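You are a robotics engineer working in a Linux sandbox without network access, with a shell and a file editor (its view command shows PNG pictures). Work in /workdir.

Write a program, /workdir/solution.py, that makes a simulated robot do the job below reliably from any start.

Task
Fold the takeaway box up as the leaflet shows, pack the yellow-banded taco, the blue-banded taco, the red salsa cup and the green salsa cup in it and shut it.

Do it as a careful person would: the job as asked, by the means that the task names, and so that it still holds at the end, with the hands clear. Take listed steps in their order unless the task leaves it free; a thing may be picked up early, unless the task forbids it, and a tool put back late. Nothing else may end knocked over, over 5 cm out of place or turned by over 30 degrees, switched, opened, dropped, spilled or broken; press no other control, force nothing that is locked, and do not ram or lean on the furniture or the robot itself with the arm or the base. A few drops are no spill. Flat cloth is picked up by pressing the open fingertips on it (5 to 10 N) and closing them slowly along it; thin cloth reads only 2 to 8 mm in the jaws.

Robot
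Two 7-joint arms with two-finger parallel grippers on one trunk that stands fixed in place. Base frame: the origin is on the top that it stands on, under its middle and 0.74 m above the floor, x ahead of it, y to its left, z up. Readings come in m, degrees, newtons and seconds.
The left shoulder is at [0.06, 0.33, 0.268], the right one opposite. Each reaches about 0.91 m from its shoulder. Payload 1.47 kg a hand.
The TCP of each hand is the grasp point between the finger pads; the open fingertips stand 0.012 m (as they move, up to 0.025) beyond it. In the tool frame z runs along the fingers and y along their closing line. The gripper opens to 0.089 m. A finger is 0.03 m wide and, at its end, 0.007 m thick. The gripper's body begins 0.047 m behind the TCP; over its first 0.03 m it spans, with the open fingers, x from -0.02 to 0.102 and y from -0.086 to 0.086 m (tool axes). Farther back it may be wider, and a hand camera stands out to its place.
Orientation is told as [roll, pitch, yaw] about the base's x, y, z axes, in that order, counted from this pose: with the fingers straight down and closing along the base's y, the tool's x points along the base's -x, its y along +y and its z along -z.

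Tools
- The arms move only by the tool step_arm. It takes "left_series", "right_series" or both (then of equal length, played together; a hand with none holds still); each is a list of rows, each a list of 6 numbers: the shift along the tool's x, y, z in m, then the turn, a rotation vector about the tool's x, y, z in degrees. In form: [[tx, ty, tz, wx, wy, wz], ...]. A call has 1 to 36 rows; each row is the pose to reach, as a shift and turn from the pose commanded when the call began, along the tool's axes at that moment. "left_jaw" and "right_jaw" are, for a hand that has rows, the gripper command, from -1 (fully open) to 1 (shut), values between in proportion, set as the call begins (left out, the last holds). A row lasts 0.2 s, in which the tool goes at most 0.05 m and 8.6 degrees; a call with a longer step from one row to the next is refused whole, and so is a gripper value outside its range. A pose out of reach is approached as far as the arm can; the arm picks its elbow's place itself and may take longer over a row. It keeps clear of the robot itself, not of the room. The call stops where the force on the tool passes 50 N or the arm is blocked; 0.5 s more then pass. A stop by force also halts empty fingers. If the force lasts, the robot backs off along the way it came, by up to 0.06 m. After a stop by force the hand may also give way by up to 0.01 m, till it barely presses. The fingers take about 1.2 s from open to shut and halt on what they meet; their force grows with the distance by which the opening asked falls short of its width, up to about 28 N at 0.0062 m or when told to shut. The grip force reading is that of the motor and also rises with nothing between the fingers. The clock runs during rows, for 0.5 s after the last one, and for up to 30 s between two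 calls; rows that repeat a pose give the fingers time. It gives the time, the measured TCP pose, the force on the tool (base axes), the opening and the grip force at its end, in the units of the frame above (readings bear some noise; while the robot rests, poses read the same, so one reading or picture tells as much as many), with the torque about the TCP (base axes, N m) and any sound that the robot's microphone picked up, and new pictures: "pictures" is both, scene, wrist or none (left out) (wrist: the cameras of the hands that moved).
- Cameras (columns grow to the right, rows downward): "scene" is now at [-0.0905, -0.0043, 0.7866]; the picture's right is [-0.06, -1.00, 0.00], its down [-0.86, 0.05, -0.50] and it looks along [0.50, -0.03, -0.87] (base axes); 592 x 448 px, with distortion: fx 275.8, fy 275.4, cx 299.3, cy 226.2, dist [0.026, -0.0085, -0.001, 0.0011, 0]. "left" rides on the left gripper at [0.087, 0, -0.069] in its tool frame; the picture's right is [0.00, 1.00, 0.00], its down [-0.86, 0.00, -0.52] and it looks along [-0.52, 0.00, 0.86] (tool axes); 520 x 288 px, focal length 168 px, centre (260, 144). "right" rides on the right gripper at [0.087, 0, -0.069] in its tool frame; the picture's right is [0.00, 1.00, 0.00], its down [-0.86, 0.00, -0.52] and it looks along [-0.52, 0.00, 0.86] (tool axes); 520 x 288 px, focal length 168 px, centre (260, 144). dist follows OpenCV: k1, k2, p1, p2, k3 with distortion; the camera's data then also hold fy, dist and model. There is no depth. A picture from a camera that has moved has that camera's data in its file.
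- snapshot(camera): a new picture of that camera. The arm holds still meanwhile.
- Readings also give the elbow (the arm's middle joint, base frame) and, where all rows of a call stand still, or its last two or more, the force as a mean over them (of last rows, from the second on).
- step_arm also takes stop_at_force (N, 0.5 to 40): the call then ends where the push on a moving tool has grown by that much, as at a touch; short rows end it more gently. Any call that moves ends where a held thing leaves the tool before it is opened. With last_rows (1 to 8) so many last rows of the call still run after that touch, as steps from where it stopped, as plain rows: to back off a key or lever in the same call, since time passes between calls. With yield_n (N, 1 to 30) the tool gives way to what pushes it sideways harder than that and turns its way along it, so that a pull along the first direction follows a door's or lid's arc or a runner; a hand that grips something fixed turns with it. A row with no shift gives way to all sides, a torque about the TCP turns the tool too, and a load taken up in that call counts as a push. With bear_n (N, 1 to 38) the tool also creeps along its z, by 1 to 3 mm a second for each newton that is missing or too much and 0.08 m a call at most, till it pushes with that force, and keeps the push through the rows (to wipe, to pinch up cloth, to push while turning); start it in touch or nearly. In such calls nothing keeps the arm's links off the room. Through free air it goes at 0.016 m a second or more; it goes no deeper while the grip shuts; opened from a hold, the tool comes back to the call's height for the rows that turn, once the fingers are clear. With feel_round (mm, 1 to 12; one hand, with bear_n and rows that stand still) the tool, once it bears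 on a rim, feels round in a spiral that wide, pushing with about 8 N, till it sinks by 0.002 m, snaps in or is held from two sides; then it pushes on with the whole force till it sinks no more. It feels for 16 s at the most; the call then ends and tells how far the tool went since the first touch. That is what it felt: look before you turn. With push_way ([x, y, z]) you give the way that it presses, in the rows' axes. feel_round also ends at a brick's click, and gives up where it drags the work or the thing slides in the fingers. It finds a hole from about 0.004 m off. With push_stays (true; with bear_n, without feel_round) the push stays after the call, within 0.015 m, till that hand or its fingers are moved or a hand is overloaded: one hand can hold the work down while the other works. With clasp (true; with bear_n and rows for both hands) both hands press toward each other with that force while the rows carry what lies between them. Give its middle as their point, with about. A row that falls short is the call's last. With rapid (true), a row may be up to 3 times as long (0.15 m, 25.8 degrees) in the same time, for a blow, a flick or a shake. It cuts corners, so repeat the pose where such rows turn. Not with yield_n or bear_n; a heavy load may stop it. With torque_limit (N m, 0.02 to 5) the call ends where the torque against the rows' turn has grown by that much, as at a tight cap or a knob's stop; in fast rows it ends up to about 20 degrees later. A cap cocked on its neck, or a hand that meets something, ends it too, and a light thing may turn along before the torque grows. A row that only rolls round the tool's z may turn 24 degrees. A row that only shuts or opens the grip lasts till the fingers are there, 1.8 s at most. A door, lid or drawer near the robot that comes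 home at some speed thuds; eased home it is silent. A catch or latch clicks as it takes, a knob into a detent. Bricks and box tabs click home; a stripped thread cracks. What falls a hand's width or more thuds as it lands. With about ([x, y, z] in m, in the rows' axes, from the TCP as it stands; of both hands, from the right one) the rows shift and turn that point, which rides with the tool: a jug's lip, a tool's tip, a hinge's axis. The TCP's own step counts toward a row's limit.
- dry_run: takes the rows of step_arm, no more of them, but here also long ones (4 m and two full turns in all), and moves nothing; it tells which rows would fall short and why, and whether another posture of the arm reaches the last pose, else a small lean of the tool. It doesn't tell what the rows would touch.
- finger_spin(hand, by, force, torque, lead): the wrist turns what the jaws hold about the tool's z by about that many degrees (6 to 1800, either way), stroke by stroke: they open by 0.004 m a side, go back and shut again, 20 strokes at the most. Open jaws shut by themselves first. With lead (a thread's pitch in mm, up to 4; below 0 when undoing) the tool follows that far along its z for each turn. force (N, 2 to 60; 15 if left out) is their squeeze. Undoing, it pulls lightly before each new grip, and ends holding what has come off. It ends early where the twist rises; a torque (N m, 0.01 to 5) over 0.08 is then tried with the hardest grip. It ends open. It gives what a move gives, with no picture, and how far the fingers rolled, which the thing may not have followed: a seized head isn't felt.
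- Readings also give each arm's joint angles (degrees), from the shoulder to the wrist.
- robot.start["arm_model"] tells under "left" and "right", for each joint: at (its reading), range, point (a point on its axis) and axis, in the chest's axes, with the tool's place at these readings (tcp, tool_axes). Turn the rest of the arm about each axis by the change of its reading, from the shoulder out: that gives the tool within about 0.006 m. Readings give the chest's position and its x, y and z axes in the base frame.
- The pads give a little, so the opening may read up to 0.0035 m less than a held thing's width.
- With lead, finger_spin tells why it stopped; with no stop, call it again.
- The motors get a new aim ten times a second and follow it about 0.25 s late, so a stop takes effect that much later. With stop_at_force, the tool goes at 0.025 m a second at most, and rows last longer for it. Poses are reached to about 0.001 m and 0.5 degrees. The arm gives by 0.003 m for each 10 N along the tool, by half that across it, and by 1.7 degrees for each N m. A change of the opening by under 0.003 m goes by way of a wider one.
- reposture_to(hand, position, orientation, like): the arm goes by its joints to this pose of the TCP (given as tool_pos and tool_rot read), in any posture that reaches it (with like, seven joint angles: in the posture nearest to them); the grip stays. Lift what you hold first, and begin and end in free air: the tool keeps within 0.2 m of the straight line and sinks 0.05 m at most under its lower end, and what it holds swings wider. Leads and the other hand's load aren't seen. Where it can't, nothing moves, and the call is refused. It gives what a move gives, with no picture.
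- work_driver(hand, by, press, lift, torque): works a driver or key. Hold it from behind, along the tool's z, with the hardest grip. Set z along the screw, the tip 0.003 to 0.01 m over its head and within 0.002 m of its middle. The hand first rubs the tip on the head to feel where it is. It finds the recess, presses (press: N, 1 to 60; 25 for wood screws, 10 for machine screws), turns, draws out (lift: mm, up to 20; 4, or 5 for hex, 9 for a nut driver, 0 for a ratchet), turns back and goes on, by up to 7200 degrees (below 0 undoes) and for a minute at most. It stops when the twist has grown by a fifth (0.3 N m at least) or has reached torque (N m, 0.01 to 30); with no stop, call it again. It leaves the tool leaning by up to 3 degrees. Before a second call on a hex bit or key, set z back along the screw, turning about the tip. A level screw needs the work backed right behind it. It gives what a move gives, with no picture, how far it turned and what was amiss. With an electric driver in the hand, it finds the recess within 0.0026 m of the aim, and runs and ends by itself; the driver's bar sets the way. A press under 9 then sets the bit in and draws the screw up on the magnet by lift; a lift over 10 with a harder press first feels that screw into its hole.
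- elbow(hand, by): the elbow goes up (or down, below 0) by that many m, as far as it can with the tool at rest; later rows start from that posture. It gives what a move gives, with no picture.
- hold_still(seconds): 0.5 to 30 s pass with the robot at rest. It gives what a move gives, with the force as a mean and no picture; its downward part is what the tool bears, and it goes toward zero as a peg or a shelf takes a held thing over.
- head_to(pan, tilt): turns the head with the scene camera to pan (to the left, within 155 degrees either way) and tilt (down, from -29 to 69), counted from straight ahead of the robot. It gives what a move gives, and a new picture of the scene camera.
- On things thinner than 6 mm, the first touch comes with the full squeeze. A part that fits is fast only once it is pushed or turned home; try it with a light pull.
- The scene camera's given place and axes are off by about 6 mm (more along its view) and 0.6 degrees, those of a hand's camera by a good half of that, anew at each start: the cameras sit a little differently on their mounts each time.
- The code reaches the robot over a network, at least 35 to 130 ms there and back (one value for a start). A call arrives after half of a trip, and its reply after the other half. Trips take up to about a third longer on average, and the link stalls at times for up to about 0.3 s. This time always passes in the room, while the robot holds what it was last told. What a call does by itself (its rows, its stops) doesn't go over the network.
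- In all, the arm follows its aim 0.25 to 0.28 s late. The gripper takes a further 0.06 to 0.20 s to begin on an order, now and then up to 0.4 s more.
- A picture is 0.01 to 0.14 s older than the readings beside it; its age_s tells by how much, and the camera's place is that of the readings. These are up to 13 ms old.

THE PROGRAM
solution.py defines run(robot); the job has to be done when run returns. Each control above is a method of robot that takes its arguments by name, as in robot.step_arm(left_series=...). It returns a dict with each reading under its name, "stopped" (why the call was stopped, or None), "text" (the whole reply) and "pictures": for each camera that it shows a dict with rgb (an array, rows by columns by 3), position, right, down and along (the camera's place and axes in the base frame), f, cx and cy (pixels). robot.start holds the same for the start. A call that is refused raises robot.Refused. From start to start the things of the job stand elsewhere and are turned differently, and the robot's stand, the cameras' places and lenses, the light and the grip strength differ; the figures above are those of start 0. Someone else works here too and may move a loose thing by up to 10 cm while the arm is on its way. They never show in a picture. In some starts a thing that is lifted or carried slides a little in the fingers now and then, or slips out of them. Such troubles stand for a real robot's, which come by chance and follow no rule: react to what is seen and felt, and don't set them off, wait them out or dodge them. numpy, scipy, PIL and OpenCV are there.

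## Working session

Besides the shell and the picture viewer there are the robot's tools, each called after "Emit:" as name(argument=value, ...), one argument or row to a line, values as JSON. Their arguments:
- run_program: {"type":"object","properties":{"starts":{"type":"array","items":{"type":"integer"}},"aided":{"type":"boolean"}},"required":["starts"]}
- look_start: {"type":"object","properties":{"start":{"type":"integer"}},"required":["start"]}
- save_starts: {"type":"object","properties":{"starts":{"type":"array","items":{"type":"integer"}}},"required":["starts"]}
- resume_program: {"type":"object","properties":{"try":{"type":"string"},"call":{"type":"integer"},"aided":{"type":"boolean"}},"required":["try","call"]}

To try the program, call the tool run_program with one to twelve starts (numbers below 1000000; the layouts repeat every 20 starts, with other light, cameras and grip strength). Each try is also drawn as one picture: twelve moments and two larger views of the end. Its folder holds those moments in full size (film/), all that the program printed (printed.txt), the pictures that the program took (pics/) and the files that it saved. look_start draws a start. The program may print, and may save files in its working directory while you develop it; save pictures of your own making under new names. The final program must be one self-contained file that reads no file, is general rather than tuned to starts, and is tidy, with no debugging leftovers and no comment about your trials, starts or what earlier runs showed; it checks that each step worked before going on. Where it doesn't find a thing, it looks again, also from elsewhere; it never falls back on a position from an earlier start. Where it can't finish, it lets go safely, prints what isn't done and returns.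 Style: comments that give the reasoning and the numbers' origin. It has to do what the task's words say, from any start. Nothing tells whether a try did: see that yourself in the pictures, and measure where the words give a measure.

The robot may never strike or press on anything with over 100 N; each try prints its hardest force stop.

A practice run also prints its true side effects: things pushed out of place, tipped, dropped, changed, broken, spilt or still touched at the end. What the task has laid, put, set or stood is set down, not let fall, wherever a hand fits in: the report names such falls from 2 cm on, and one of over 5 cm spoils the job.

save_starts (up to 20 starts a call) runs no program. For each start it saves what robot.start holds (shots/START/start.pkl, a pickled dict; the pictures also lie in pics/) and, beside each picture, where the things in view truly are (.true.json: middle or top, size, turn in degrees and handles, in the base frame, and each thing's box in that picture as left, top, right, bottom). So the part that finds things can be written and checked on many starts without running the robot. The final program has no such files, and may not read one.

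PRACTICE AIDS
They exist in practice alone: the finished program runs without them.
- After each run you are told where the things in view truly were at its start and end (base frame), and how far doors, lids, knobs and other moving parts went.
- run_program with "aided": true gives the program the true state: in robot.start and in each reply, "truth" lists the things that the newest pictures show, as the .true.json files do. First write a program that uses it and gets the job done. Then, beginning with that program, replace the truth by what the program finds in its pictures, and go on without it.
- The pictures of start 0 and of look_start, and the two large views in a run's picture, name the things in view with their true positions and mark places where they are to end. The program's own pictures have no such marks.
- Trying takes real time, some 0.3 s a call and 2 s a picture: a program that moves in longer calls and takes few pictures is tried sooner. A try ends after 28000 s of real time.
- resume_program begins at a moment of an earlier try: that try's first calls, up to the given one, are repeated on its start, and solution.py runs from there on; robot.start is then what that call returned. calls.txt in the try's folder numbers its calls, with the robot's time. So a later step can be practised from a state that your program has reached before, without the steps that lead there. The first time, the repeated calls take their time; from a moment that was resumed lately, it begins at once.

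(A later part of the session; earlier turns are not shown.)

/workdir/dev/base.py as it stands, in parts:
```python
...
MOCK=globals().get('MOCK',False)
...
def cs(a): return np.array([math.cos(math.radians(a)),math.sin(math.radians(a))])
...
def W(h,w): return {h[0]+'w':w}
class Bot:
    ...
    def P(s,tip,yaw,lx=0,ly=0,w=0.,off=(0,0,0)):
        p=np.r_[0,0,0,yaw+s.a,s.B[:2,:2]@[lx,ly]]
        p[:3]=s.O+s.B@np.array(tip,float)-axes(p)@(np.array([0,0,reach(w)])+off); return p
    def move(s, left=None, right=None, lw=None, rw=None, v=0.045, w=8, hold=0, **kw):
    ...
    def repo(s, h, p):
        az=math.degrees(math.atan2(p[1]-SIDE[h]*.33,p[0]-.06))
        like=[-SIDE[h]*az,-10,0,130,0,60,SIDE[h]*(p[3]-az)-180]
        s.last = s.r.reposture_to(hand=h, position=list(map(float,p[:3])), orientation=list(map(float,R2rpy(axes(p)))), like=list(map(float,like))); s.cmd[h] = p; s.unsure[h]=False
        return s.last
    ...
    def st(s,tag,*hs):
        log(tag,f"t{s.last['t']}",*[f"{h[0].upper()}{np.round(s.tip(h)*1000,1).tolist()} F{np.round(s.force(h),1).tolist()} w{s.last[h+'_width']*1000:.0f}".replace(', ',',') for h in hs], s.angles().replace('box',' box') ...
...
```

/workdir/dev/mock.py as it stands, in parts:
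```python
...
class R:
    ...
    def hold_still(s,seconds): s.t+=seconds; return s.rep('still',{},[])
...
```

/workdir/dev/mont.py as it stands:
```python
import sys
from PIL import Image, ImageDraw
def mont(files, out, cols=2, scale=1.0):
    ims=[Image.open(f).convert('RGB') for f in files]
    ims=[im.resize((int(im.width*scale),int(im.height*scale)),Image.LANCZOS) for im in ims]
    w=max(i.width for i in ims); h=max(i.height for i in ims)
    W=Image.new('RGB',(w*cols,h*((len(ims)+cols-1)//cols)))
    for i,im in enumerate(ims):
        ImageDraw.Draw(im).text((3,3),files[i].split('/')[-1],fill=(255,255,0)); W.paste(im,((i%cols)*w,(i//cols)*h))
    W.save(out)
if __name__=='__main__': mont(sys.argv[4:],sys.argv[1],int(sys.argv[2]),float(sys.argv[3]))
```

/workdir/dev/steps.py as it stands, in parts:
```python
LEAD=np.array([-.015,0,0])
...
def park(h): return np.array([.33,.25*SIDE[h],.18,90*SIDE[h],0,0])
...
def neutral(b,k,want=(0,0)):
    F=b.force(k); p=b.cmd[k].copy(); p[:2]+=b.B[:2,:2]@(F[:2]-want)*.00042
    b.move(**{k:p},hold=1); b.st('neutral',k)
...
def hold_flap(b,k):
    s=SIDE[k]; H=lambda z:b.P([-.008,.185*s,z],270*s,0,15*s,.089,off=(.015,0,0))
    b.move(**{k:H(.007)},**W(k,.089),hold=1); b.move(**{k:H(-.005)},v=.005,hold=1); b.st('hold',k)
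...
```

Emit:
resume_program(
  try="028_start9",
  call=44,
  aided=true,
)

```text
start 9: the program ran to its end; ended at 137 s after 20 calls; force stops 2, the hardest at 53 N; side effects: none; picture: runs/030_start9/film.png
truly, at the start (base frame, m): takeaway box middle [0.252, 0.03, 0.002], turned 53.0 degrees; yellow-banded taco middle [0.269, -0.341, 0.014], turned 116.0 degrees; takeaway box inside top [0.248, 0.032, 0.003], turned 53.0 degrees; blue-banded taco middle [0.076, -0.187, 0.014], turned 151.0 degrees; red salsa cup middle [0.239, 0.415, 0.015], turned 137.0 degrees; green salsa cup middle [0.327, 0.348, 0.015], turned 154.0 degrees; takeaway box front wall middle [0.326, -0.026, 0.002], turned to 0.0 degrees (shut 90.0, open 0.0); takeaway box right front ear middle [0.399, 0.074, 0.002], turned to -0.0 degrees (shut 90.0, open 0.0); takeaway box right inner wall middle [0.367, 0.183, 0.002], turned to 0.0 degrees (shut 90.0, open 0.0); takeaway box left front ear middle [0.251, -0.124, 0.002], turned to -0.0 degrees (shut 90.0, open 0.0); takeaway box right wall top middle [0.348, 0.158, 0.002], turned to 0.0 degrees (shut 90.0, open 0.0); takeaway box right outer wall middle [0.328, 0.132, 0.002], turned to 0.0 degrees (shut 90.0, open 0.0); takeaway box right back ear middle [0.252, 0.184, 0.002], turned to 0.0 degrees (shut 90.0, open 0.0); takeaway box right lid wing middle [0.168, 0.228, 0.002], turned to 0.0 degrees (shut 90.0, open 0.0); takeaway box left outer wall middle [0.175, -0.072, 0.002], turned to 0.0 degrees (shut 90.0, open 0.0); takeaway box left wall top middle [0.156, -0.098, 0.002], turned to 0.0 degrees (shut 90.0, open 0.0)
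truly, at the end (base frame, m): takeaway box middle [0.413, -0.06, 0.002], turned 86.0 degrees; yellow-banded taco middle [0.269, -0.341, 0.014], turned 116.0 degrees; takeaway box inside top [0.409, -0.06, 0.003], turned 86.0 degrees; blue-banded taco middle [0.076, -0.187, 0.014], turned 151.0 degrees; red salsa cup middle [0.239, 0.415, 0.015], turned 137.0 degrees; green salsa cup middle [0.327, 0.348, 0.015], turned 154.0 degrees; takeaway box left lid wing middle [0.287, -0.16, 0.109], turned to 0.2 degrees (shut 90.0, open 0.0); takeaway box left back ear middle [0.347, -0.159, 0.04], turned to 72.6 degrees (shut 90.0, open 0.0); takeaway box left front ear middle [0.456, -0.163, 0.039], turned to 80.8 degrees (shut 90.0, open 0.0); takeaway box right lid wing middle [0.305, 0.056, 0.11], turned to 9.6 degrees (shut 90.0, open 0.0); takeaway box left wall top middle [0.402, -0.219, 0.002], turned to 0.7 degrees (shut 90.0, open 0.0); takeaway box left outer wall middle [0.404, -0.187, 0.002], turned to 0.0 degrees (shut 90.0, open 0.0); takeaway box left inner wall middle [0.4, -0.251, 0.002], turned to 0.3 degrees (shut 90.0, open 0.0); takeaway box lid middle [0.295, -0.052, 0.107], turned to 18.6 degrees (shut 90.0, open 0.0); takeaway box tuck flap middle [0.268, -0.05, 0.191], turned to -0.2 degrees (shut 90.0, open 0.0); takeaway box right inner wall middle [0.426, 0.131, 0.002], turned to 0.2 degrees (shut 90.0, open 0.0)
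truly, parts that move: takeaway box front wall turns from 90 (shut) to 0 (open) degrees: 0 at the start, 0 to 89.3 on the way, 65 at the end; takeaway box right front ear turns from 90 (shut) to 0 (open) degrees: -0 at the start, -17.3 to -0 on the way, -17.2 at the end; takeaway box right inner wall turns from 90 (shut) to 0 (open) degrees: 0 at the start, 0 to 0.8 on the way, 0.2 at the end; takeaway box left front ear turns from 90 (shut) to 0 (open) degrees: -0 at the start, -17.3 to 155.7 on the way, 80.8 at the end; takeaway box right wall top turns from 90 (shut) to 0 (open) degrees: 0 at the start, -0.7 to 0 on the way, -0.2 at the end; takeaway box right outer wall turns from 90 (shut) to 0 (open) degrees: 0 at the start, -0.5 to 0.2 on the way, 0 at the end; takeaway box right back ear turns from 90 (shut) to 0 (open) degrees: 0 at the start, -1.6 to 24 on the way, 9.1 at the end; takeaway box right lid wing turns from 90 (shut) to 0 (open) degrees: 0 at the start, 0 to 25.5 on the way, 9.6 at the end
```

```bash
cd /workdir; cat $(ls -d runs/* | tail -1)/log.txt; ls $(ls -d runs/* | tail -1)/pics/*.png | xargs -n1 basename | tr '\n' ' '
```

```text
start t94.9 LW-=2 FE+=-17 IW+=1 WT+=-1 box=[(0.375,0.0,0.002,91.0,0)]
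ear t100.2 R[-59.1,-79.4,43.6] F[0.7,-0.9,0.5] w0 BW=51 BE-=140 LW-=2 L=22 FE+=-17 IW+=1 WT+=-1 box=[(0.375,0.0,0.002,91.0,0)]
rel t103.0 R[-41.0,-147.8,107.8] F[-0.4,0.7,-0.2] w0 BE-=72 LW-=2 FE+=-17 IW+=1 WT+=-1 box=[(0.375,0.0,0.002,91.0,0)]
look t104.3 BE-=72 LW-=2 FE+=-17 IW+=1 WT+=-1 box=[(0.375,0.0,0.002,91.0,0)]
ear t109.7 R[56.2,-72.9,37.2] F[-0.5,0.1,0.1] w0 FW=66 BE-=72 FE-=156 FE+=-17 IW+=1 WT+=-1 box=[(0.375,0.0,0.002,91.0,0)]
rel t112.1 R[27.4,-149.8,103.0] F[-0.4,-0.2,0.4] w0 BE-=72 FE-=82 FE+=-17 IW+=1 WT+=-1 box=[(0.375,0.0,0.002,91.0,0)]
look t113.1 BE-=72 FE-=82 LW-=1 FE+=-17 IW+=1 WT+=-1 box=[(0.375,0.0,0.002,91.0,0)]
   !! ['stopped in row 4 (right hand): the force on the tool passed its limit at 50 N (the readings are from after the stop); the commanded pose is now the measured one']
   !! ['stopped in row 5 (right hand): the force on the tool passed its limit at 53 N (the readings are from after the stop); the commanded pose is now the measured one']
hold t117.6 R[-5.1,-167.8,7.1] F[0.0,0.3,-0.1] w57 
ear t123.3 L[-56.0,85.5,44.2] F[-1.6,18.7,9.7] w0 BE-=108 FE-=81 WT-=1 BE+=24 LW+=25 box=[(0.405,-0.066,0.002,90.0,0)]
rel t126.1 L[-37.3,150.1,105.8] F[-0.0,-0.8,-0.3] w0 BW=57 BE-=94 FE-=81 WT-=1 BE+=9 LW+=10 box=[(0.412,-0.062,0.002,86.0,0)]
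look t127.3 BW=56 FW=65 BE-=93 FE-=81 WT-=1 L=19 LW+=10 box=[(0.412,-0.062,0.002,86.0,0)]
ear t133.0 L[60.4,70.0,35.0] F[0.3,-0.4,-0.3] w0 BE-=92 FE-=81 WT-=1 BE+=9 FE+=-17 box=[(0.412,-0.062,0.002,86.0,0)]
rel t135.4 L[33.1,149.0,104.0] F[-0.8,-0.1,-0.4] w0 BW=55 BE-=92 FE-=81 WT-=1 BE+=9 LW+=10 box=[(0.412,-0.062,0.002,86.0,0)]
look t137.0 BE-=73 FE-=81 WT-=1 L=19 LW+=10 box=[(0.413,-0.06,0.002,86.0,0)]
060_right.png 060_scene.png 061_right.png 061_scene.png 063_right.png 065_right.png 066_right.png 066_scene.png 068_right.png 069_right.png 071_right.png 071_scene.png 076_left.png 078_left.png 079_left.png 079_scene.png 081_left.png 082_left.png 084_left.png 084_right.png 084_scene.png 
```

```bash
cd /workdir; P=runs/030_start9/pics; python dev/mont.py /tmp/m.png 3 1.0 $P/061_right.png $P/063_right.png $P/066_right.png $P/068_right.png $P/071_right.png $P/084_right.png
```

```text
(no output)
```

View /tmp/m.png

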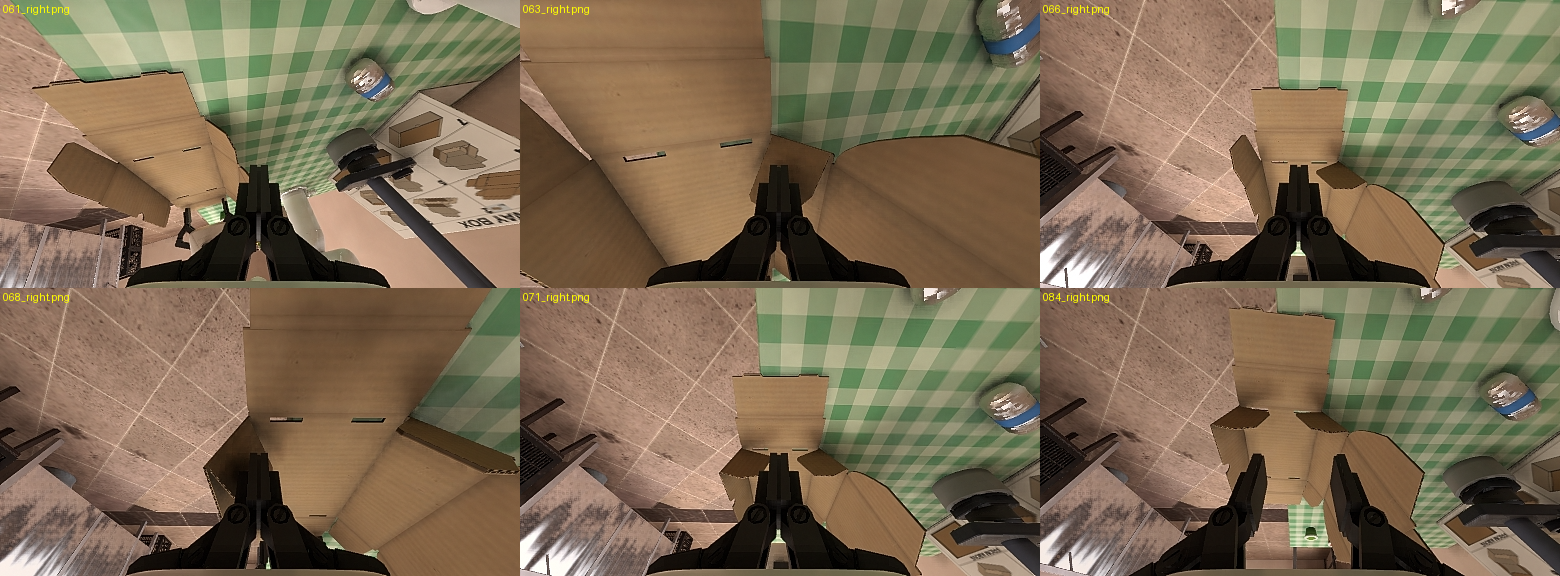

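```bash
cd /workdir; grep ' 113.1 ' runs/030_start9/calls.txt; cat >> dev/steps.py <<'E'
def side_flap(b,h,X=.012):
    s=SIDE[h]; k=OTHER[h]; go=lambda p,**kw:b.move(**{h:p},**kw)
    H=lambda z:b.P([-.015,-.045*s,z],-270*s,0,-14*s)
    Q=lambda u,z,lean=0,x=X,w=0.,lx=8:b.P([x,(.0983-u)*s,z],180*s,lx,lean*s,w)
    b.move(**{k:H(.09),h:Q(-.14,.06,40,.06,lx=15)},**W(k,0),**W(h,0),hold=3)
    b.move(**{k:H(.008)},hold=1); b.move(**{k:H(-.003)},v=.005,hold=1); neutral(b,k)
    go([Q(-.145,-.026,40,.06,lx=15),Q(-.108,-.026,40,.06,lx=15)],v=.025,hold=1,pictures='wrist'); b.st('under',h)
    def arc(a):
        c,sn=cs(a); return Q(-.105*c-.006*sn,.105*sn,np.interp(a,[20,80],[40,10]),np.interp(a,[20,70],[.06,X]),lx=np.interp(a,[20,70],[15,8]))
    go([arc(a) for a in range(-8,89,8)],hold=1,pictures='both'); b.st('up',k,h)
    w=.04
    def over(f):
        c,sn=cs(f); return Q(.003+.042*sn-w/2-.0045,.06+.042*c+.002*sn,np.interp(f,[60,90],[15,15]),w=w)
    go([over(0)],**W(h,w),hold=2); b.st('open',h)
    go([over(f) for f in range(10,91,10)],hold=1,pictures='both'); b.st('over',k,h)
    go([Q(w/2-.002,z,l,w=w) for z,l in ((.05,12),(.04,8),(.03,4),(.02,0),(.015,0))],hold=1,pictures='both'); b.st('down',k,h)
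    go([Q(.0035,.015,w=.01)],**W(h,0),v=.005,hold=5,pictures='both'); b.st('pinch',k,h)
    go([Q(.0035,.015,w=.01)],**W(h,.03),hold=3); go(Q(-.03,.15,10),pictures='both'); b.st('rel',k,h)
E
cat > dev/e1.py <<'E'
def run(robot):
    b=Bot(robot); b.O=np.array([.375,0,0]); b.a=1
    if MOCK: b.repo('left',b.P([-.008,.185,0],270,0,15,.089)); b.repo('right',b.P([0,-.2,.12],-270,0,-10))
    b.move(left=b.P([0,.185,.1],270,0,15))
    side_flap(b,'right')
    b.move(left=b.P([0,.1,.15],270,0,15),right=b.P([0,-.17,.1],-270,0,-15),pictures='both'); b.st('end')
E
cat dev/base.py dev/steps.py dev/e1.py > solution.py; python dev/mock.py 9 solution.py -l
```

```text
53 113.1 s step_arm
9 calls 16 time 34 side_flap:209/table=-7 neutral:165/table=-7 side_flap:210/table=-7 side_flap:213/table=-7 side_flap:217/table=-7 side_flap:218/table=-7 side_flap:219/table=-7 side_flap:220/table=-7 side_flap:221/table=-7
```

Emit:
resume_program(
  try="030_start9",
  call=53,
  aided=true,
)

```text
start 9: the program ran to its end; ended at 141 s after 14 calls; force stops 2, the hardest at 53 N; side effects: none; picture: runs/031_start9/film.png
truly, at the start (base frame, m): takeaway box middle [0.252, 0.03, 0.002], turned 53.0 degrees; yellow-banded taco middle [0.269, -0.341, 0.014], turned 116.0 degrees; takeaway box inside top [0.248, 0.032, 0.003], turned 53.0 degrees; blue-banded taco middle [0.076, -0.187, 0.014], turned 151.0 degrees; red salsa cup middle [0.239, 0.415, 0.015], turned 137.0 degrees; green salsa cup middle [0.327, 0.348, 0.015], turned 154.0 degrees; takeaway box front wall middle [0.326, -0.026, 0.002], turned to 0.0 degrees (shut 90.0, open 0.0); takeaway box right front ear middle [0.399, 0.074, 0.002], turned to -0.0 degrees (shut 90.0, open 0.0); takeaway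 box right inner wall middle [0.367, 0.183, 0.002], turned to 0.0 degrees (shut 90.0, open 0.0); takeaway box left front ear middle [0.251, -0.124, 0.002], turned to -0.0 degrees (shut 90.0, open 0.0); takeaway box right wall top middle [0.348, 0.158, 0.002], turned to 0.0 degrees (shut 90.0, open 0.0); takeaway box right outer wall middle [0.328, 0.132, 0.002], turned to 0.0 degrees (shut 90.0, open 0.0); takeaway box right back ear middle [0.252, 0.184, 0.002], turned to 0.0 degrees (shut 90.0, open 0.0); takeaway box right lid wing middle [0.168, 0.228, 0.002], turned to 0.0 degrees (shut 90.0, open 0.0); takeaway box left outer wall middle [0.175, -0.072, 0.002], turned to 0.0 degrees (shut 90.0, open 0.0); takeaway box left wall top middle [0.156, -0.098, 0.002], turned to 0.0 degrees (shut 90.0, open 0.0)
truly, at the end (base frame, m): takeaway box middle [0.376, 0.033, 0.002], turned 89.0 degrees; yellow-banded taco middle [0.269, -0.341, 0.014], turned 116.0 degrees; takeaway box inside top [0.372, 0.033, 0.003], turned 89.0 degrees; blue-banded taco middle [0.076, -0.187, 0.014], turned 151.0 degrees; red salsa cup middle [0.239, 0.415, 0.015], turned 137.0 degrees; green salsa cup middle [0.327, 0.348, 0.015], turned 154.0 degrees; takeaway box left wall top middle [0.375, -0.105, 0.039], turned to 156.2 degrees (shut 90.0, open 0.0); takeaway box left outer wall middle [0.375, -0.087, 0.021], turned to 41.3 degrees (shut 90.0, open 0.0); takeaway box left inner wall middle [0.375, -0.079, 0.022], turned to 17.1 degrees (shut 90.0, open 0.0); takeaway box left back ear middle [0.311, -0.06, 0.041], turned to 92.6 degrees (shut 90.0, open 0.0); takeaway box right lid wing middle [0.242, 0.143, 0.099], turned to 0.1 degrees (shut 90.0, open 0.0); takeaway box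 left front ear middle [0.432, -0.045, 0.037], turned to 126.2 degrees (shut 90.0, open 0.0); takeaway box left lid wing middle [0.24, -0.074, 0.099], turned to 1.4 degrees (shut 90.0, open 0.0); takeaway box lid middle [0.242, 0.035, 0.097], turned to 19.4 degrees (shut 90.0, open 0.0); takeaway box tuck flap middle [0.202, 0.035, 0.175], turned to -0.2 degrees (shut 90.0, open 0.0); takeaway box front wall middle [0.454, 0.032, 0.027], turned to 61.5 degrees (shut 90.0, open 0.0)
truly, parts that move: takeaway box front wall turns from 90 (shut) to 0 (open) degrees: 0 at the start, 0 to 76 on the way, 61.5 at the end; takeaway box right front ear turns from 90 (shut) to 0 (open) degrees: -0 at the start, -17.3 to -0 on the way, -17.2 at the end; takeaway box right inner wall turns from 90 (shut) to 0 (open) degrees: 0 at the start, 0 to 0.8 on the way, 0.6 at the end; takeaway box left front ear turns from 90 (shut) to 0 (open) degrees: -0 at the start, -15 to 161.3 on the way, 126.2 at the end; takeaway box right wall top turns from 90 (shut) to 0 (open) degrees: 0 at the start, -0.7 to 0 on the way, -0.6 at the end; takeaway box right outer wall turns from 90 (shut) to 0 (open) degrees: 0 at the start, 0 to 0.6 on the way, 0.1 at the end; takeaway box right back ear turns from 90 (shut) to 0 (open) degrees: 0 at the start, 0 to 0.1 on the way, 0.1 at the end; takeaway box right lid wing turns from 90 (shut) to 0 (open) degrees: 0 at the start, 0 to 0.1 on the way, 0.1 at the end
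```

```bash
cd /workdir; D=$(ls -d runs/* | tail -1); cat $D/log.txt; python dev/mont.py /tmp/m.png 3 1.0 $(ls $D/pics/*right.png | tail -7) $(ls $D/pics/*scene.png | tail -1)
```

```text
neutral t121.5 L[-12.8,45.0,6.3] F[-1.8,0.7,17.9] w0 
under t123.4 R[57.2,-208.8,-26.8] F[0.6,-0.2,-0.1] w0 BW=50 FW=66 FE-=82 IW-=1 OW-=2 WT-=1 FE+=-17 WT+=-1 box=[(0.375,0.0,0.002,91.0,0)]
up t126.8 L[-12.8,44.9,6.3] F[-1.8,-0.4,17.2] w0 R[10.4,-108.1,102.4] F[-0.0,-0.7,0.0] w0 BW=50 FW=66 BE-=87 FE-=88 IW-=5 OW-=87 WT-=6 WT+=-1 box=[(0.375,0.0,0.002,91.0,0)]
open t128.1 R[10.0,-121.1,99.4] F[-0.1,-1.0,-0.8] w40 
over t130.7 L[-12.8,44.9,6.3] F[-1.5,-0.6,16.3] w0 R[11.1,-76.9,63.8] F[-1.1,2.5,8.7] w41 BW=54 FW=64 BE-=127 FE-=131 IW-=14 OW-=103 WT-=50 WT+=-1 box=[(0.375,0.0,0.002,91.0,0)]
   !! ['stopped in row 5 (right hand): the force on the tool passed its limit at 50 N (the readings are from after the stop); the commanded pose is now the measured one']
down t132.2 L[-12.7,45.1,6.7] F[0.3,1.3,0.5] w0 R[14.3,-62.8,52.2] F[-0.6,-3.6,8.0] w39 BW=63 FW=63 BE-=153 FE-=153 IW-=11 OW-=109 WT-=69 WT+=-1 box=[(0.376,0.002,0.002,91.0,0)]
   !! ['stopped in row 9 (right hand): the force on the tool passed its limit at 53 N (the readings are from after the stop); the commanded pose is now the measured one']
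pinch t134.6 L[-12.1,44.4,10.1] F[-0.1,-0.2,-0.5] w0 R[18.4,-65.7,50.8] F[-0.1,0.4,0.0] w20 BW=47 FW=62 BE-=156 FE-=161 IW-=4 OW-=86 WT-=120 L=20 OW+=1 box=[(0.376,0.028,0.002,93.0,0)]
   !! ['stopped in row 3 (right hand): the held thing left the tool; the commanded pose is now the measured one']
rel t137.8 L[-12.4,43.9,10.1] F[0.1,-0.0,-0.1] w0 R[15.9,-104.8,59.9] F[3.5,-1.6,3.8] w27 BW=44 FW=62 BE-=93 FE-=126 IW-=17 OW-=41 WT-=156 L=19 box=[(0.376,0.033,0.002,89.0,0)]
end t140.8 FW=62 BE-=93 FE-=126 IW-=17 LW-=1 OW-=41 WT-=156 L=19 box=[(0.376,0.033,0.002,89.0,0)]
```

View /tmp/m.png

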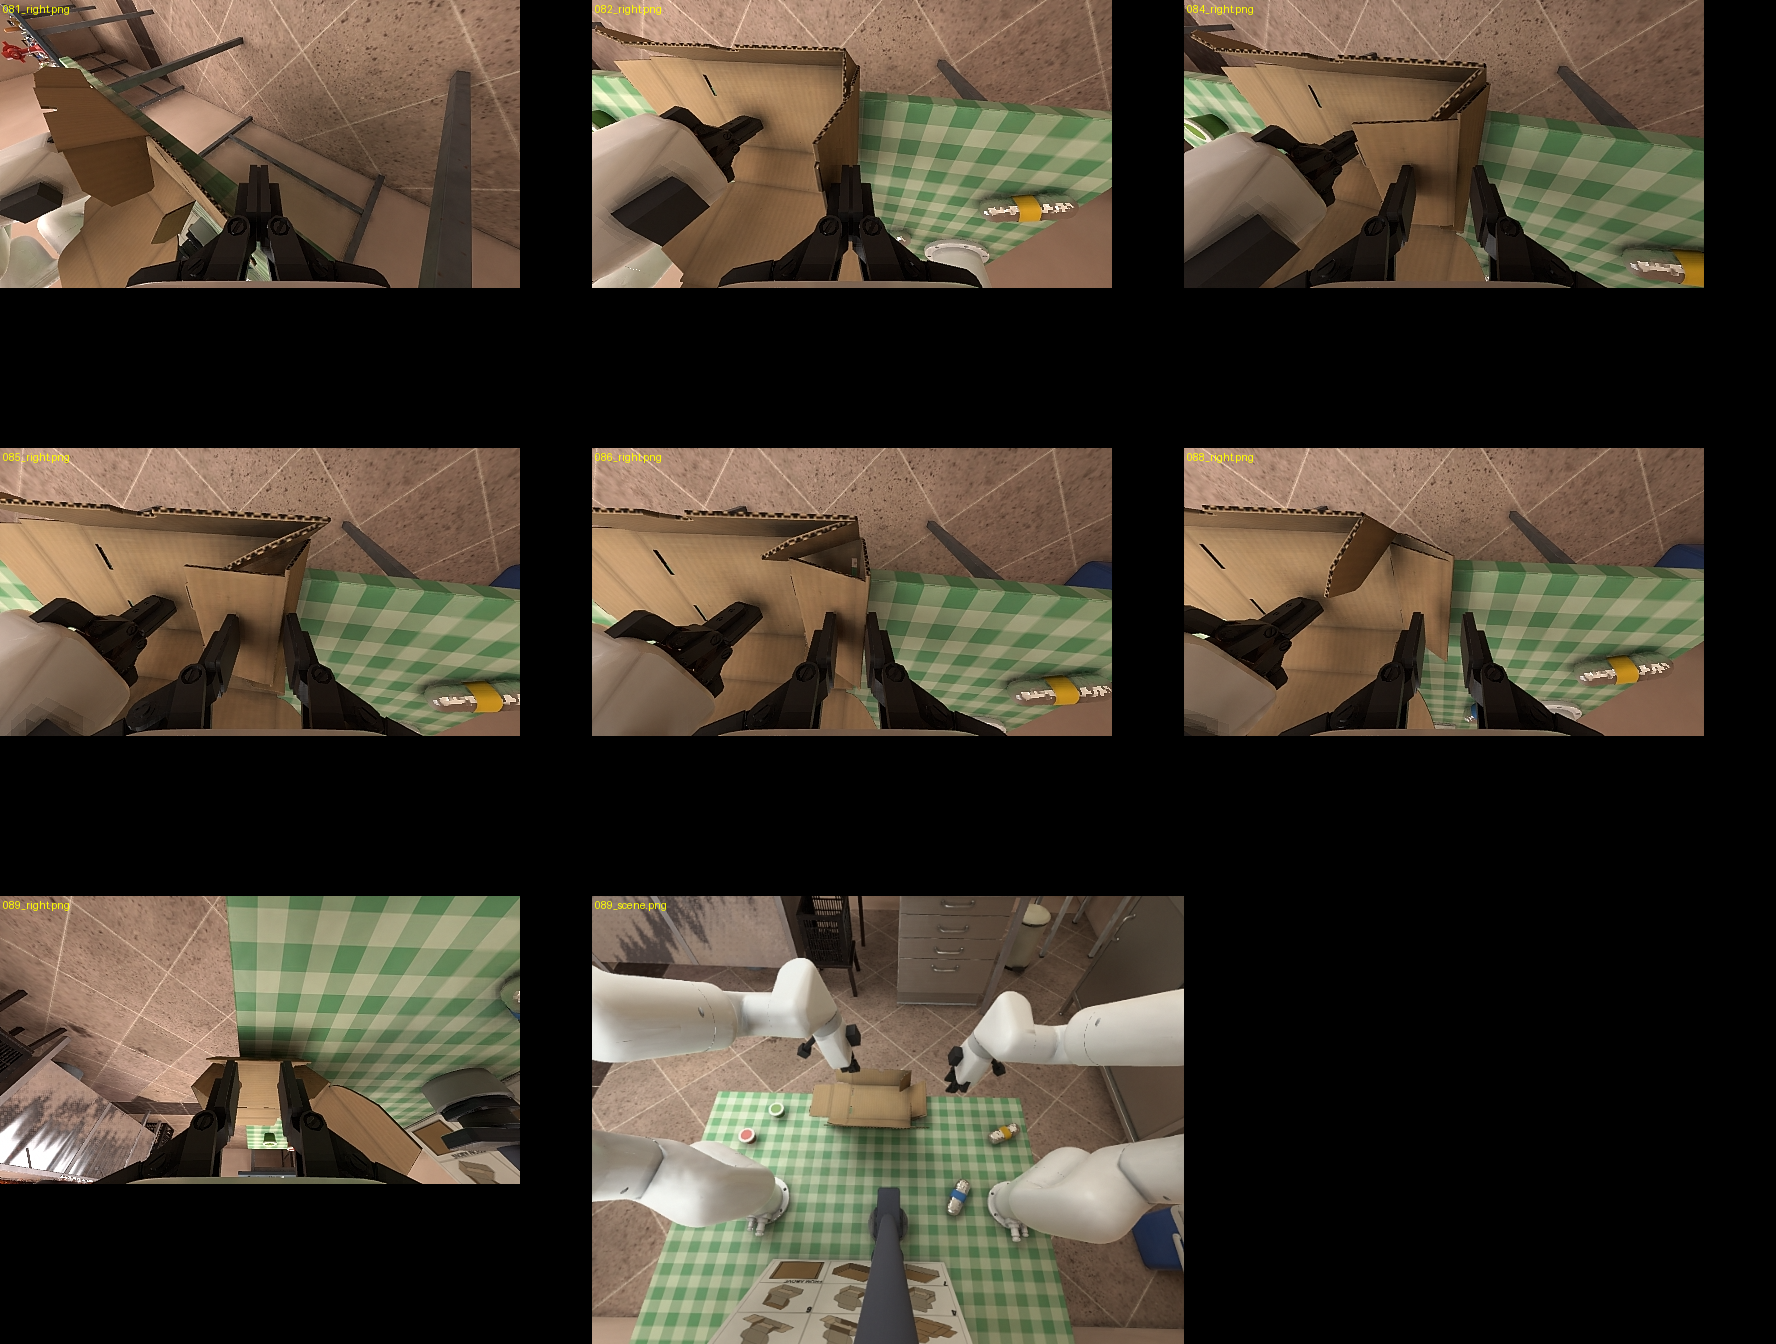

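```bash
cd /workdir; cat > dev/e1.py <<'E'
def run(robot):
    b=Bot(robot); b.O=np.array([.372,0,0]); b.a=0
    if MOCK: b.repo('left',park('left')); b.repo('right',b.P([.065,-.035,.15],-90))
    h='right'; s=-1; k='left'; go=lambda p,**kw:b.move(**{h:p},**kw)
    Q=lambda x,z,lx=0:b.P([x,-.03,z],180*s,lx,off=LEAD)
    def face(a,r=.047):
        c,s=cs(a); return (.064+r*c+.0015*s,.0015+r*s-.0015*c,np.interp(a,[40,100,140,170],[0,21,21,10]))
    b.move(left=b.P([-.008,.185,.05],270,0,15,.089),right=Q(.12,.1),lw=.089,rw=0,hold=4)
    hold_flap(b,k)
    go(Q(*face(60)))
    for top,wait in ((150,0),(150,25),(170,0),(180,0),(190,0),(190,20),(200,0)):
        go([Q(*face(min(a,180)))-np.array([0,0,max(0,a-180)*.0007,0,0,0]) for a in np.linspace(70,top,16)],hold=2,pictures='wrist'); b.st(f'over {top}',h)
        if b.last['stopped']: break
        if wait: b.last=robot.hold_still(seconds=wait); b.st('waited',h)
        go([Q(*face(a)) for a in range(150,59,-15)],hold=2,pictures='wrist'); b.st('rel',h)
    go([Q(*face(a)) for a in range(150,59,-15)],hold=2,pictures='wrist'); b.st('rel',h)
    robot.hold_still(seconds=20); go(b.cmd[h],pictures='wrist'); b.st('later')
E
cat dev/base.py dev/steps.py dev/e1.py > solution.py; python dev/mock.py 9 solution.py -l
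```

```text
9 calls 25 time 130 run:233/table=-13
```

Emit:
resume_program(
  try="019_start9",
  call=25,
  aided=true,
)

```text
start 9: the program ran to its end; ended at 176 s after 23 calls; force stops 0; side effects: order box right inner is still touched; picture: runs/032_start9/film.png
truly, at the start (base frame, m): takeaway box middle [0.252, 0.03, 0.002], turned 53.0 degrees; yellow-banded taco middle [0.269, -0.341, 0.014], turned 116.0 degrees; takeaway box inside top [0.248, 0.032, 0.003], turned 53.0 degrees; blue-banded taco middle [0.076, -0.187, 0.014], turned 151.0 degrees; red salsa cup middle [0.239, 0.415, 0.015], turned 137.0 degrees; green salsa cup middle [0.327, 0.348, 0.015], turned 154.0 degrees; takeaway box front wall middle [0.326, -0.026, 0.002], turned to 0.0 degrees (shut 90.0, open 0.0); takeaway box right front ear middle [0.399, 0.074, 0.002], turned to -0.0 degrees (shut 90.0, open 0.0); takeaway box right inner wall middle [0.367, 0.183, 0.002], turned to 0.0 degrees (shut 90.0, open 0.0); takeaway box left front ear middle [0.251, -0.124, 0.002], turned to -0.0 degrees (shut 90.0, open 0.0); takeaway box right wall top middle [0.348, 0.158, 0.002], turned to 0.0 degrees (shut 90.0, open 0.0); takeaway box right outer wall middle [0.328, 0.132, 0.002], turned to 0.0 degrees (shut 90.0, open 0.0); takeaway box right back ear middle [0.252, 0.184, 0.002], turned to 0.0 degrees (shut 90.0, open 0.0); takeaway box right lid wing middle [0.168, 0.228, 0.002], turned to 0.0 degrees (shut 90.0, open 0.0); takeaway box left outer wall middle [0.175, -0.072, 0.002], turned to 0.0 degrees (shut 90.0, open 0.0); takeaway box left wall top middle [0.156, -0.098, 0.002], turned to 0.0 degrees (shut 90.0, open 0.0)
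truly, at the end (base frame, m): takeaway box middle [0.367, -0.001, 0.002], turned 88.0 degrees; yellow-banded taco middle [0.269, -0.341, 0.014], turned 116.0 degrees; takeaway box inside top [0.363, -0.001, 0.003], turned 88.0 degrees; blue-banded taco middle [0.076, -0.187, 0.014], turned 151.0 degrees; red salsa cup middle [0.239, 0.415, 0.015], turned 137.0 degrees; green salsa cup middle [0.327, 0.348, 0.015], turned 154.0 degrees; takeaway box right wall top middle [0.372, 0.158, 0.001], turned to -0.6 degrees (shut 90.0, open 0.0); takeaway box right inner wall middle [0.373, 0.19, 0.001], turned to 0.7 degrees (shut 90.0, open 0.0); takeaway box right outer wall middle [0.371, 0.126, 0.002], turned to -0.0 degrees (shut 90.0, open 0.0); takeaway box front wall middle [0.428, -0.003, 0.03], turned to 97.4 degrees (shut 90.0, open 0.0); takeaway box right back ear middle [0.279, 0.125, 0.002], turned to 0.0 degrees (shut 90.0, open 0.0); takeaway box left front ear middle [0.444, -0.119, 0.032], turned to -44.9 degrees (shut 90.0, open 0.0); takeaway box right front ear middle [0.451, 0.111, 0.032], turned to -44.9 degrees (shut 90.0, open 0.0); takeaway box left outer wall middle [0.364, -0.129, 0.002], turned to 0.5 degrees (shut 90.0, open 0.0); takeaway box left wall top middle [0.363, -0.161, 0.002], turned to -0.1 degrees (shut 90.0, open 0.0); takeaway box right lid wing middle [0.185, 0.113, 0.002], turned to 0.0 degrees (shut 90.0, open 0.0)
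truly, parts that move: takeaway box front wall turns from 90 (shut) to 0 (open) degrees: 0 at the start, 0 to 162.8 on the way, 97.4 at the end; takeaway box right front ear turns from 90 (shut) to 0 (open) degrees: -0 at the start, -78.5 to -0 on the way, -44.9 at the end; takeaway box right inner wall turns from 90 (shut) to 0 (open) degrees: 0 at the start, 0 to 0.7 on the way, 0.7 at the end; takeaway box left front ear turns from 90 (shut) to 0 (open) degrees: -0 at the start, -78.5 to -0 on the way, -44.9 at the end; takeaway box right wall top turns from 90 (shut) to 0 (open) degrees: 0 at the start, -0.6 to 0 on the way, -0.6 at the end; takeaway box right outer wall turns from 90 (shut) to 0 (open) degrees: 0 at the start, -0.1 to 0.1 on the way, -0 at the end; takeaway box right back ear turns from 90 (shut) to 0 (open) degrees: 0 at the start, 0 to 0.1 on the way, 0 at the end; takeaway box right lid wing turns from 90 (shut) to 0 (open) degrees: 0 at the start, 0 to 0.1 on the way, 0 at the end
```

```bash
cd /workdir; D=$(ls -d runs/* | tail -1); cat $D/log.txt
```

```text
hold t58.4 L[-5.6,171.1,6.2] F[-6.3,1.0,23.8] w89 
over 150 t63.6 R[42.8,-29.2,25.2] F[2.4,-1.2,5.5] w0 FW=144 FE-=-20 FE+=-20 box=[(0.372,0.0,0.002,90.0,0)]
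rel t66.0 R[106.2,-29.3,41.8] F[0.3,-0.3,-0.5] w0 FW=79 FE-=-18 FE+=-18 box=[(0.372,0.0,0.002,90.0,0)]
over 150 t70.2 R[42.8,-29.0,25.4] F[2.6,0.3,5.0] w0 FW=143 FE-=-19 FE+=-19 box=[(0.372,0.0,0.002,90.0,0)]
waited t95.8 R[42.5,-29.0,25.2] F[2.2,0.5,3.8] w0 
rel t98.2 R[105.9,-29.0,40.7] F[0.1,0.5,-0.6] w0 FW=82 FE-=-18 FE+=-18 box=[(0.372,0.0,0.002,90.0,0)]
over 170 t102.3 R[42.7,-28.8,21.3] F[3.9,-4.3,23.5] w0 FW=149 FE-=-28 FE+=-28 IW+=1 box=[(0.372,0.0,0.002,90.0,0)]
rel t104.8 R[106.1,-30.1,41.3] F[-0.4,0.4,-0.1] w0 FW=84 FE-=-17 FE+=-17 IW+=1 WT+=-1 box=[(0.371,-0.001,0.002,90.0,0)]
over 180 t109.0 R[42.6,-28.4,20.0] F[1.3,-6.4,33.6] w0 FW=150 FE-=-30 FE+=-30 IW+=1 WT+=-1 box=[(0.371,-0.001,0.002,90.0,0)]
rel t111.3 R[106.2,-30.0,40.6] F[-0.5,0.5,-0.2] w0 FW=86 FE-=-17 FE+=-17 IW+=1 WT+=-1 box=[(0.371,-0.001,0.002,89.0,0)]
over 190 t115.6 R[44.2,-27.2,17.8] F[0.7,-8.1,43.6] w0 FW=151 FE-=-33 FE+=-33 IW+=1 WT+=-1 box=[(0.371,-0.001,0.002,89.0,0)]
rel t118.1 R[105.9,-29.6,40.1] F[-0.2,-0.8,0.6] w0 FW=88 FE-=-17 FE+=-17 box=[(0.368,-0.001,0.002,88.0,0)]
over 190 t122.3 R[43.6,-27.1,16.9] F[0.8,-8.6,40.9] w0 FW=150 FE-=-32 FE+=-32 box=[(0.368,-0.001,0.002,88.0,0)]
waited t142.8 R[40.5,-26.7,10.2] F[1.1,-4.1,29.6] w0 
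rel t145.2 R[106.7,-29.5,41.0] F[-0.1,0.1,0.7] w0 FW=97 FE-=-45 FE+=-45 IW+=1 WT+=-1 box=[(0.367,-0.001,0.002,88.0,0)]
over 200 t149.4 R[39.4,-26.9,10.2] F[-5.5,-8.7,44.7] w0 FW=163 FE-=-76 FE+=-76 IW+=1 WT+=-1 box=[(0.367,-0.001,0.002,88.0,0)]
rel t151.8 R[106.1,-30.0,41.1] F[0.3,-0.7,0.5] w0 FW=98 FE-=-45 OW-=1 FE+=-45 IW+=1 WT+=-1 box=[(0.367,-0.001,0.002,88.0,0)]
rel t154.4 R[105.8,-28.9,41.2] F[-0.1,0.9,-0.2] w0 FW=98 FE-=-45 FE+=-45 IW+=1 WT+=-1 box=[(0.367,-0.001,0.002,88.0,0)]
later t175.8 FW=97 FE-=-45 FE+=-45 IW+=1 WT+=-1 box=[(0.367,-0.001,0.002,88.0,0)]
```

```bash
cd /workdir; cat runs/019_start9/log.txt | cut -c1-200 | head -20; cat > dev/e1.py <<'E'
def run(robot):
    b=Bot(robot); b.O=np.array([.252,.03,0]); b.a=-37
    h='right'; s=-1; k='left'; go=lambda p,**kw:b.move(**{h:p},**kw)
    Q=lambda x,z,lx=0:b.P([x,-.03,z],180*s,lx,off=LEAD)
    b.cmd['right'][3]=-217
    def face(a,r=.047):
        c,s=cs(a); return (.064+r*c+.0015*s,.0015+r*s-.0015*c,np.interp(a,[40,100],[0,21]))
    def look(tag): go([Q(*face(a)) for a in np.linspace(110,50,4)],hold=2,pictures='wrist'); b.st(tag,h)
    up=lambda a,c,n=6:[Q(*face(x)) for x in np.linspace(a,c,n)]
    for i in range(3):
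        go(up(70,135),hold=2,pictures='wrist'); b.st('over',h); look('single')
    for i in range(2):
        go(up(70,135)+(up(135,105,3)+up(105,135,3))*4,hold=1); look('4 partial')
    for i in range(2):
        go(up(70,135)+(up(135,70,4)+up(70,135,4))*4,hold=1); look('4 full')
    for i in range(2):
        go(up(70,148),hold=2,pictures='wrist'); b.st('over',h); look('single')
    for i in range(2):
        go(up(70,148)+(up(148,75,5)+up(75,148,5))*4,hold=1); look('4 full')
E
cat dev/base.py dev/steps.py dev/e1.py > solution.py
```

```text
frame [0.252, 0.03, 0.0] -36.9282
room 0.0245 0.1099
hold t11.4 L[-20.6,-29.6,6.1] F[-7.6,6.3,34.2] w89 
down t13.6 R[142.9,-29.9,1.3] F[0.1,1.0,0.0] w0 
push t15.2 L[-20.5,-29.8,6.1] F[-6.5,5.6,35.7] w89 R[136.7,-30.2,2.0] F[16.5,0.3,0.1] w0 
stroke1 t17.2 L[-20.7,-29.9,6.0] F[-6.9,5.0,35.0] w89 R[131.5,-30.0,24.8] F[15.4,-2.0,1.9] w0 FW=24 box=[(0.252,0.029,0.002,53.0,0)]
rel t19.0 R[144.3,-30.1,5.5] F[-0.2,-0.4,0.5] w0 FW=6 box=[(0.252,0.029,0.002,53.0,0)]
push t21.8 L[-20.6,-30.0,6.0] F[-6.1,5.1,34.2] w89 R[136.4,-30.5,1.9] F[12.0,-1.3,1.0] w0 
stroke2 t24.4 L[-20.6,-30.0,6.0] F[-7.4,5.1,34.0] w89 R[122.4,-30.5,33.8] F[7.3,-0.9,1.5] w0 FW=42 box=[(0.252,0.029,0.002,53.0,0)]
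stroke2 t26.4 L[-20.6,-30.0,6.0] F[-7.2,4.9,33.7] w89 R[80.9,-29.2,45.7] F[3.5,0.4,1.5] w0 FW=89 box=[(0.252,0.029,0.002,53.0,0)]
over t29.2 L[-20.6,-30.1,6.0] F[-6.1,3.8,34.2] w89 R[37.4,-28.8,21.3] F[7.1,-5.4,18.8] w0 FW=149 FE-=-35 FE+=-35 box=[(0.252,0.029,0.002,53.0,0)]
rel t31.6 L[-20.6,-30.1,6.0] F[-6.4,4.3,33.8] w89 R[124.9,-29.9,79.7] F[0.2,0.6,-1.0] w0 FW=76 FE-=-17 box=[(0.252,0.029,0.002,53.0,0)]
frame [0.252, 0.029, 0.0] -36.9282
pinch t42.9 R[64.4,-35.5,28.7] F[-0.5,-0.4,1.4] w3 
moved t47.1 R[65.9,-36.0,30.0] F[0.3,-0.1,-0.2] w3 
up t50.5 R[63.6,-34.4,150.3] F[-0.1,0.7,0.0] w40 FW=76 FE-=-17 FE+=-17 box=[(0.372,0.0,0.002,90.0,0)]
```

Emit:
resume_program(
  try="019_start9",
  call=16,
  aided=true,
)

```text
start 9: the program ran to its end; ended at 110 s after 26 calls; force stops 0; side effects: order box is still touched; picture: runs/033_start9/film.png
truly, at the start (base frame, m): takeaway box middle [0.252, 0.03, 0.002], turned 53.0 degrees; yellow-banded taco middle [0.269, -0.341, 0.014], turned 116.0 degrees; takeaway box inside top [0.248, 0.032, 0.003], turned 53.0 degrees; blue-banded taco middle [0.076, -0.187, 0.014], turned 151.0 degrees; red salsa cup middle [0.239, 0.415, 0.015], turned 137.0 degrees; green salsa cup middle [0.327, 0.348, 0.015], turned 154.0 degrees; takeaway box front wall middle [0.326, -0.026, 0.002], turned to 0.0 degrees (shut 90.0, open 0.0); takeaway box right front ear middle [0.399, 0.074, 0.002], turned to -0.0 degrees (shut 90.0, open 0.0); takeaway box right inner wall middle [0.367, 0.183, 0.002], turned to 0.0 degrees (shut 90.0, open 0.0); takeaway box left front ear middle [0.251, -0.124, 0.002], turned to -0.0 degrees (shut 90.0, open 0.0); takeaway box right wall top middle [0.348, 0.158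, 0.002], turned to 0.0 degrees (shut 90.0, open 0.0); takeaway box right outer wall middle [0.328, 0.132, 0.002], turned to 0.0 degrees (shut 90.0, open 0.0); takeaway box right back ear middle [0.252, 0.184, 0.002], turned to 0.0 degrees (shut 90.0, open 0.0); takeaway box right lid wing middle [0.168, 0.228, 0.002], turned to 0.0 degrees (shut 90.0, open 0.0); takeaway box left outer wall middle [0.175, -0.072, 0.002], turned to 0.0 degrees (shut 90.0, open 0.0); takeaway box left wall top middle [0.156, -0.098, 0.002], turned to 0.0 degrees (shut 90.0, open 0.0)
truly, at the end (base frame, m): takeaway box middle [0.252, 0.028, 0.002], turned 53.0 degrees; yellow-banded taco middle [0.269, -0.341, 0.014], turned 116.0 degrees; takeaway box inside top [0.249, 0.031, 0.003], turned 53.0 degrees; blue-banded taco middle [0.076, -0.187, 0.014], turned 151.0 degrees; red salsa cup middle [0.239, 0.415, 0.015], turned 137.0 degrees; green salsa cup middle [0.327, 0.348, 0.015], turned 154.0 degrees; takeaway box front wall middle [0.306, -0.012, 0.03], turned to 83.0 degrees (shut 90.0, open 0.0); takeaway box back wall middle [0.177, 0.084, 0.002], turned to 0.0 degrees (shut 90.0, open 0.0); takeaway box left outer wall middle [0.175, -0.074, 0.002], turned to 0.0 degrees (shut 90.0, open 0.0); takeaway box left front ear middle [0.232, -0.111, 0.029], turned to -1.1 degrees (shut 90.0, open 0.0); takeaway box left back ear middle [0.104, -0.015, 0.002], turned to 0.0 degrees (shut 90.0, open 0.0); takeaway box left wall top middle [0.156, -0.099, 0.002], turned to -0.0 degrees (shut 90.0, open 0.0); takeaway box right outer wall middle [0.328, 0.13, 0.002], turned to 0.0 degrees (shut 90.0, open 0.0); takeaway box right front ear middle [0.38, 0.086, 0.029], turned to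 -1.1 degrees (shut 90.0, open 0.0); takeaway box left inner wall middle [0.137, -0.125, 0.002], turned to -0.0 degrees (shut 90.0, open 0.0); takeaway box lid middle [0.104, 0.139, 0.002], turned to -0.0 degrees (shut 90.0, open 0.0)
truly, parts that move: takeaway box front wall turns from 90 (shut) to 0 (open) degrees: 0 at the start, 0 to 141.7 on the way, 83 at the end; takeaway box right front ear turns from 90 (shut) to 0 (open) degrees: -0 at the start, -13.5 to 0.1 on the way, -1.1 at the end; takeaway box right inner wall turns from 90 (shut) to 0 (open) degrees: 0 at the start, 0 to 0 on the way, 0 at the end; takeaway box left front ear turns from 90 (shut) to 0 (open) degrees: -0 at the start, -13.5 to 0.1 on the way, -1.1 at the end; takeaway box right wall top turns from 90 (shut) to 0 (open) degrees: 0 at the start, 0 to 0 on the way, 0 at the end; takeaway box right outer wall turns from 90 (shut) to 0 (open) degrees: 0 at the start, 0 to 0 on the way, 0 at the end; takeaway box right back ear turns from 90 (shut) to 0 (open) degrees: 0 at the start, 0 to 0 on the way, 0 at the end; takeaway box right lid wing turns from 90 (shut) to 0 (open) degrees: 0 at the start, 0 to 0 on the way, 0 at the end
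```

```bash
cd /workdir; D=$(ls -d runs/* | tail -1); cat $D/log.txt | sed 's/box=.*//'
```

```text
over t28.6 R[45.7,-30.2,31.0] F[3.5,0.4,2.8] w0 FW=134 FE-=-1 FE+=-1 
single t30.4 R[110.7,-30.2,35.5] F[-0.4,0.5,-0.7] w0 FW=68 FE-=-1 FE+=-1 
over t32.6 R[47.1,-29.6,30.9] F[2.3,0.7,0.9] w0 FW=133 FE-=-1 FE+=-1 
single t34.4 R[112.1,-30.0,37.1] F[-0.1,-0.2,0.5] w0 FW=72 FE-=-1 FE+=-1 
over t36.6 R[47.6,-28.9,31.9] F[3.3,0.1,1.0] w0 FW=132 FE-=-1 FE+=-1 
single t38.4 R[111.6,-29.9,35.3] F[0.2,0.1,0.8] w0 FW=73 FE-=-1 FE+=-1 
4 partial t47.0 R[110.5,-29.0,35.6] F[-0.2,0.5,-0.6] w0 FW=76 FE-=-1 FE+=-1 
4 partial t55.6 R[112.3,-30.1,36.1] F[0.2,-0.2,1.1] w0 FW=77 FE-=-1 FE+=-1 
4 full t66.3 R[111.0,-30.2,35.4] F[-0.5,0.1,0.0] w0 FW=78 FE-=-1 FE+=-1 
4 full t77.1 R[112.1,-29.9,36.3] F[0.0,0.0,-0.7] w0 FW=78 FE-=-1 FE+=-1 
over t79.3 R[43.2,-28.5,26.3] F[4.0,-1.6,8.4] w0 FW=141 FE-=-12 FE+=-12 
single t81.1 R[111.0,-29.5,35.1] F[-0.7,0.4,0.5] w0 FW=80 
over t83.3 R[42.8,-28.8,26.1] F[5.6,-1.4,6.9] w0 FW=142 FE-=-14 FE+=-14 
single t85.1 R[111.3,-29.5,36.6] F[-0.3,0.1,-1.4] w0 FW=81 
4 full t97.5 R[111.0,-29.6,35.1] F[0.6,0.1,0.8] w0 FW=82 FE-=-1 FE+=-1 
4 full t109.9 R[111.1,-30.0,34.8] F[0.2,0.2,-1.7] w0 FW=83 FE-=-1 FE+=-1 
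```

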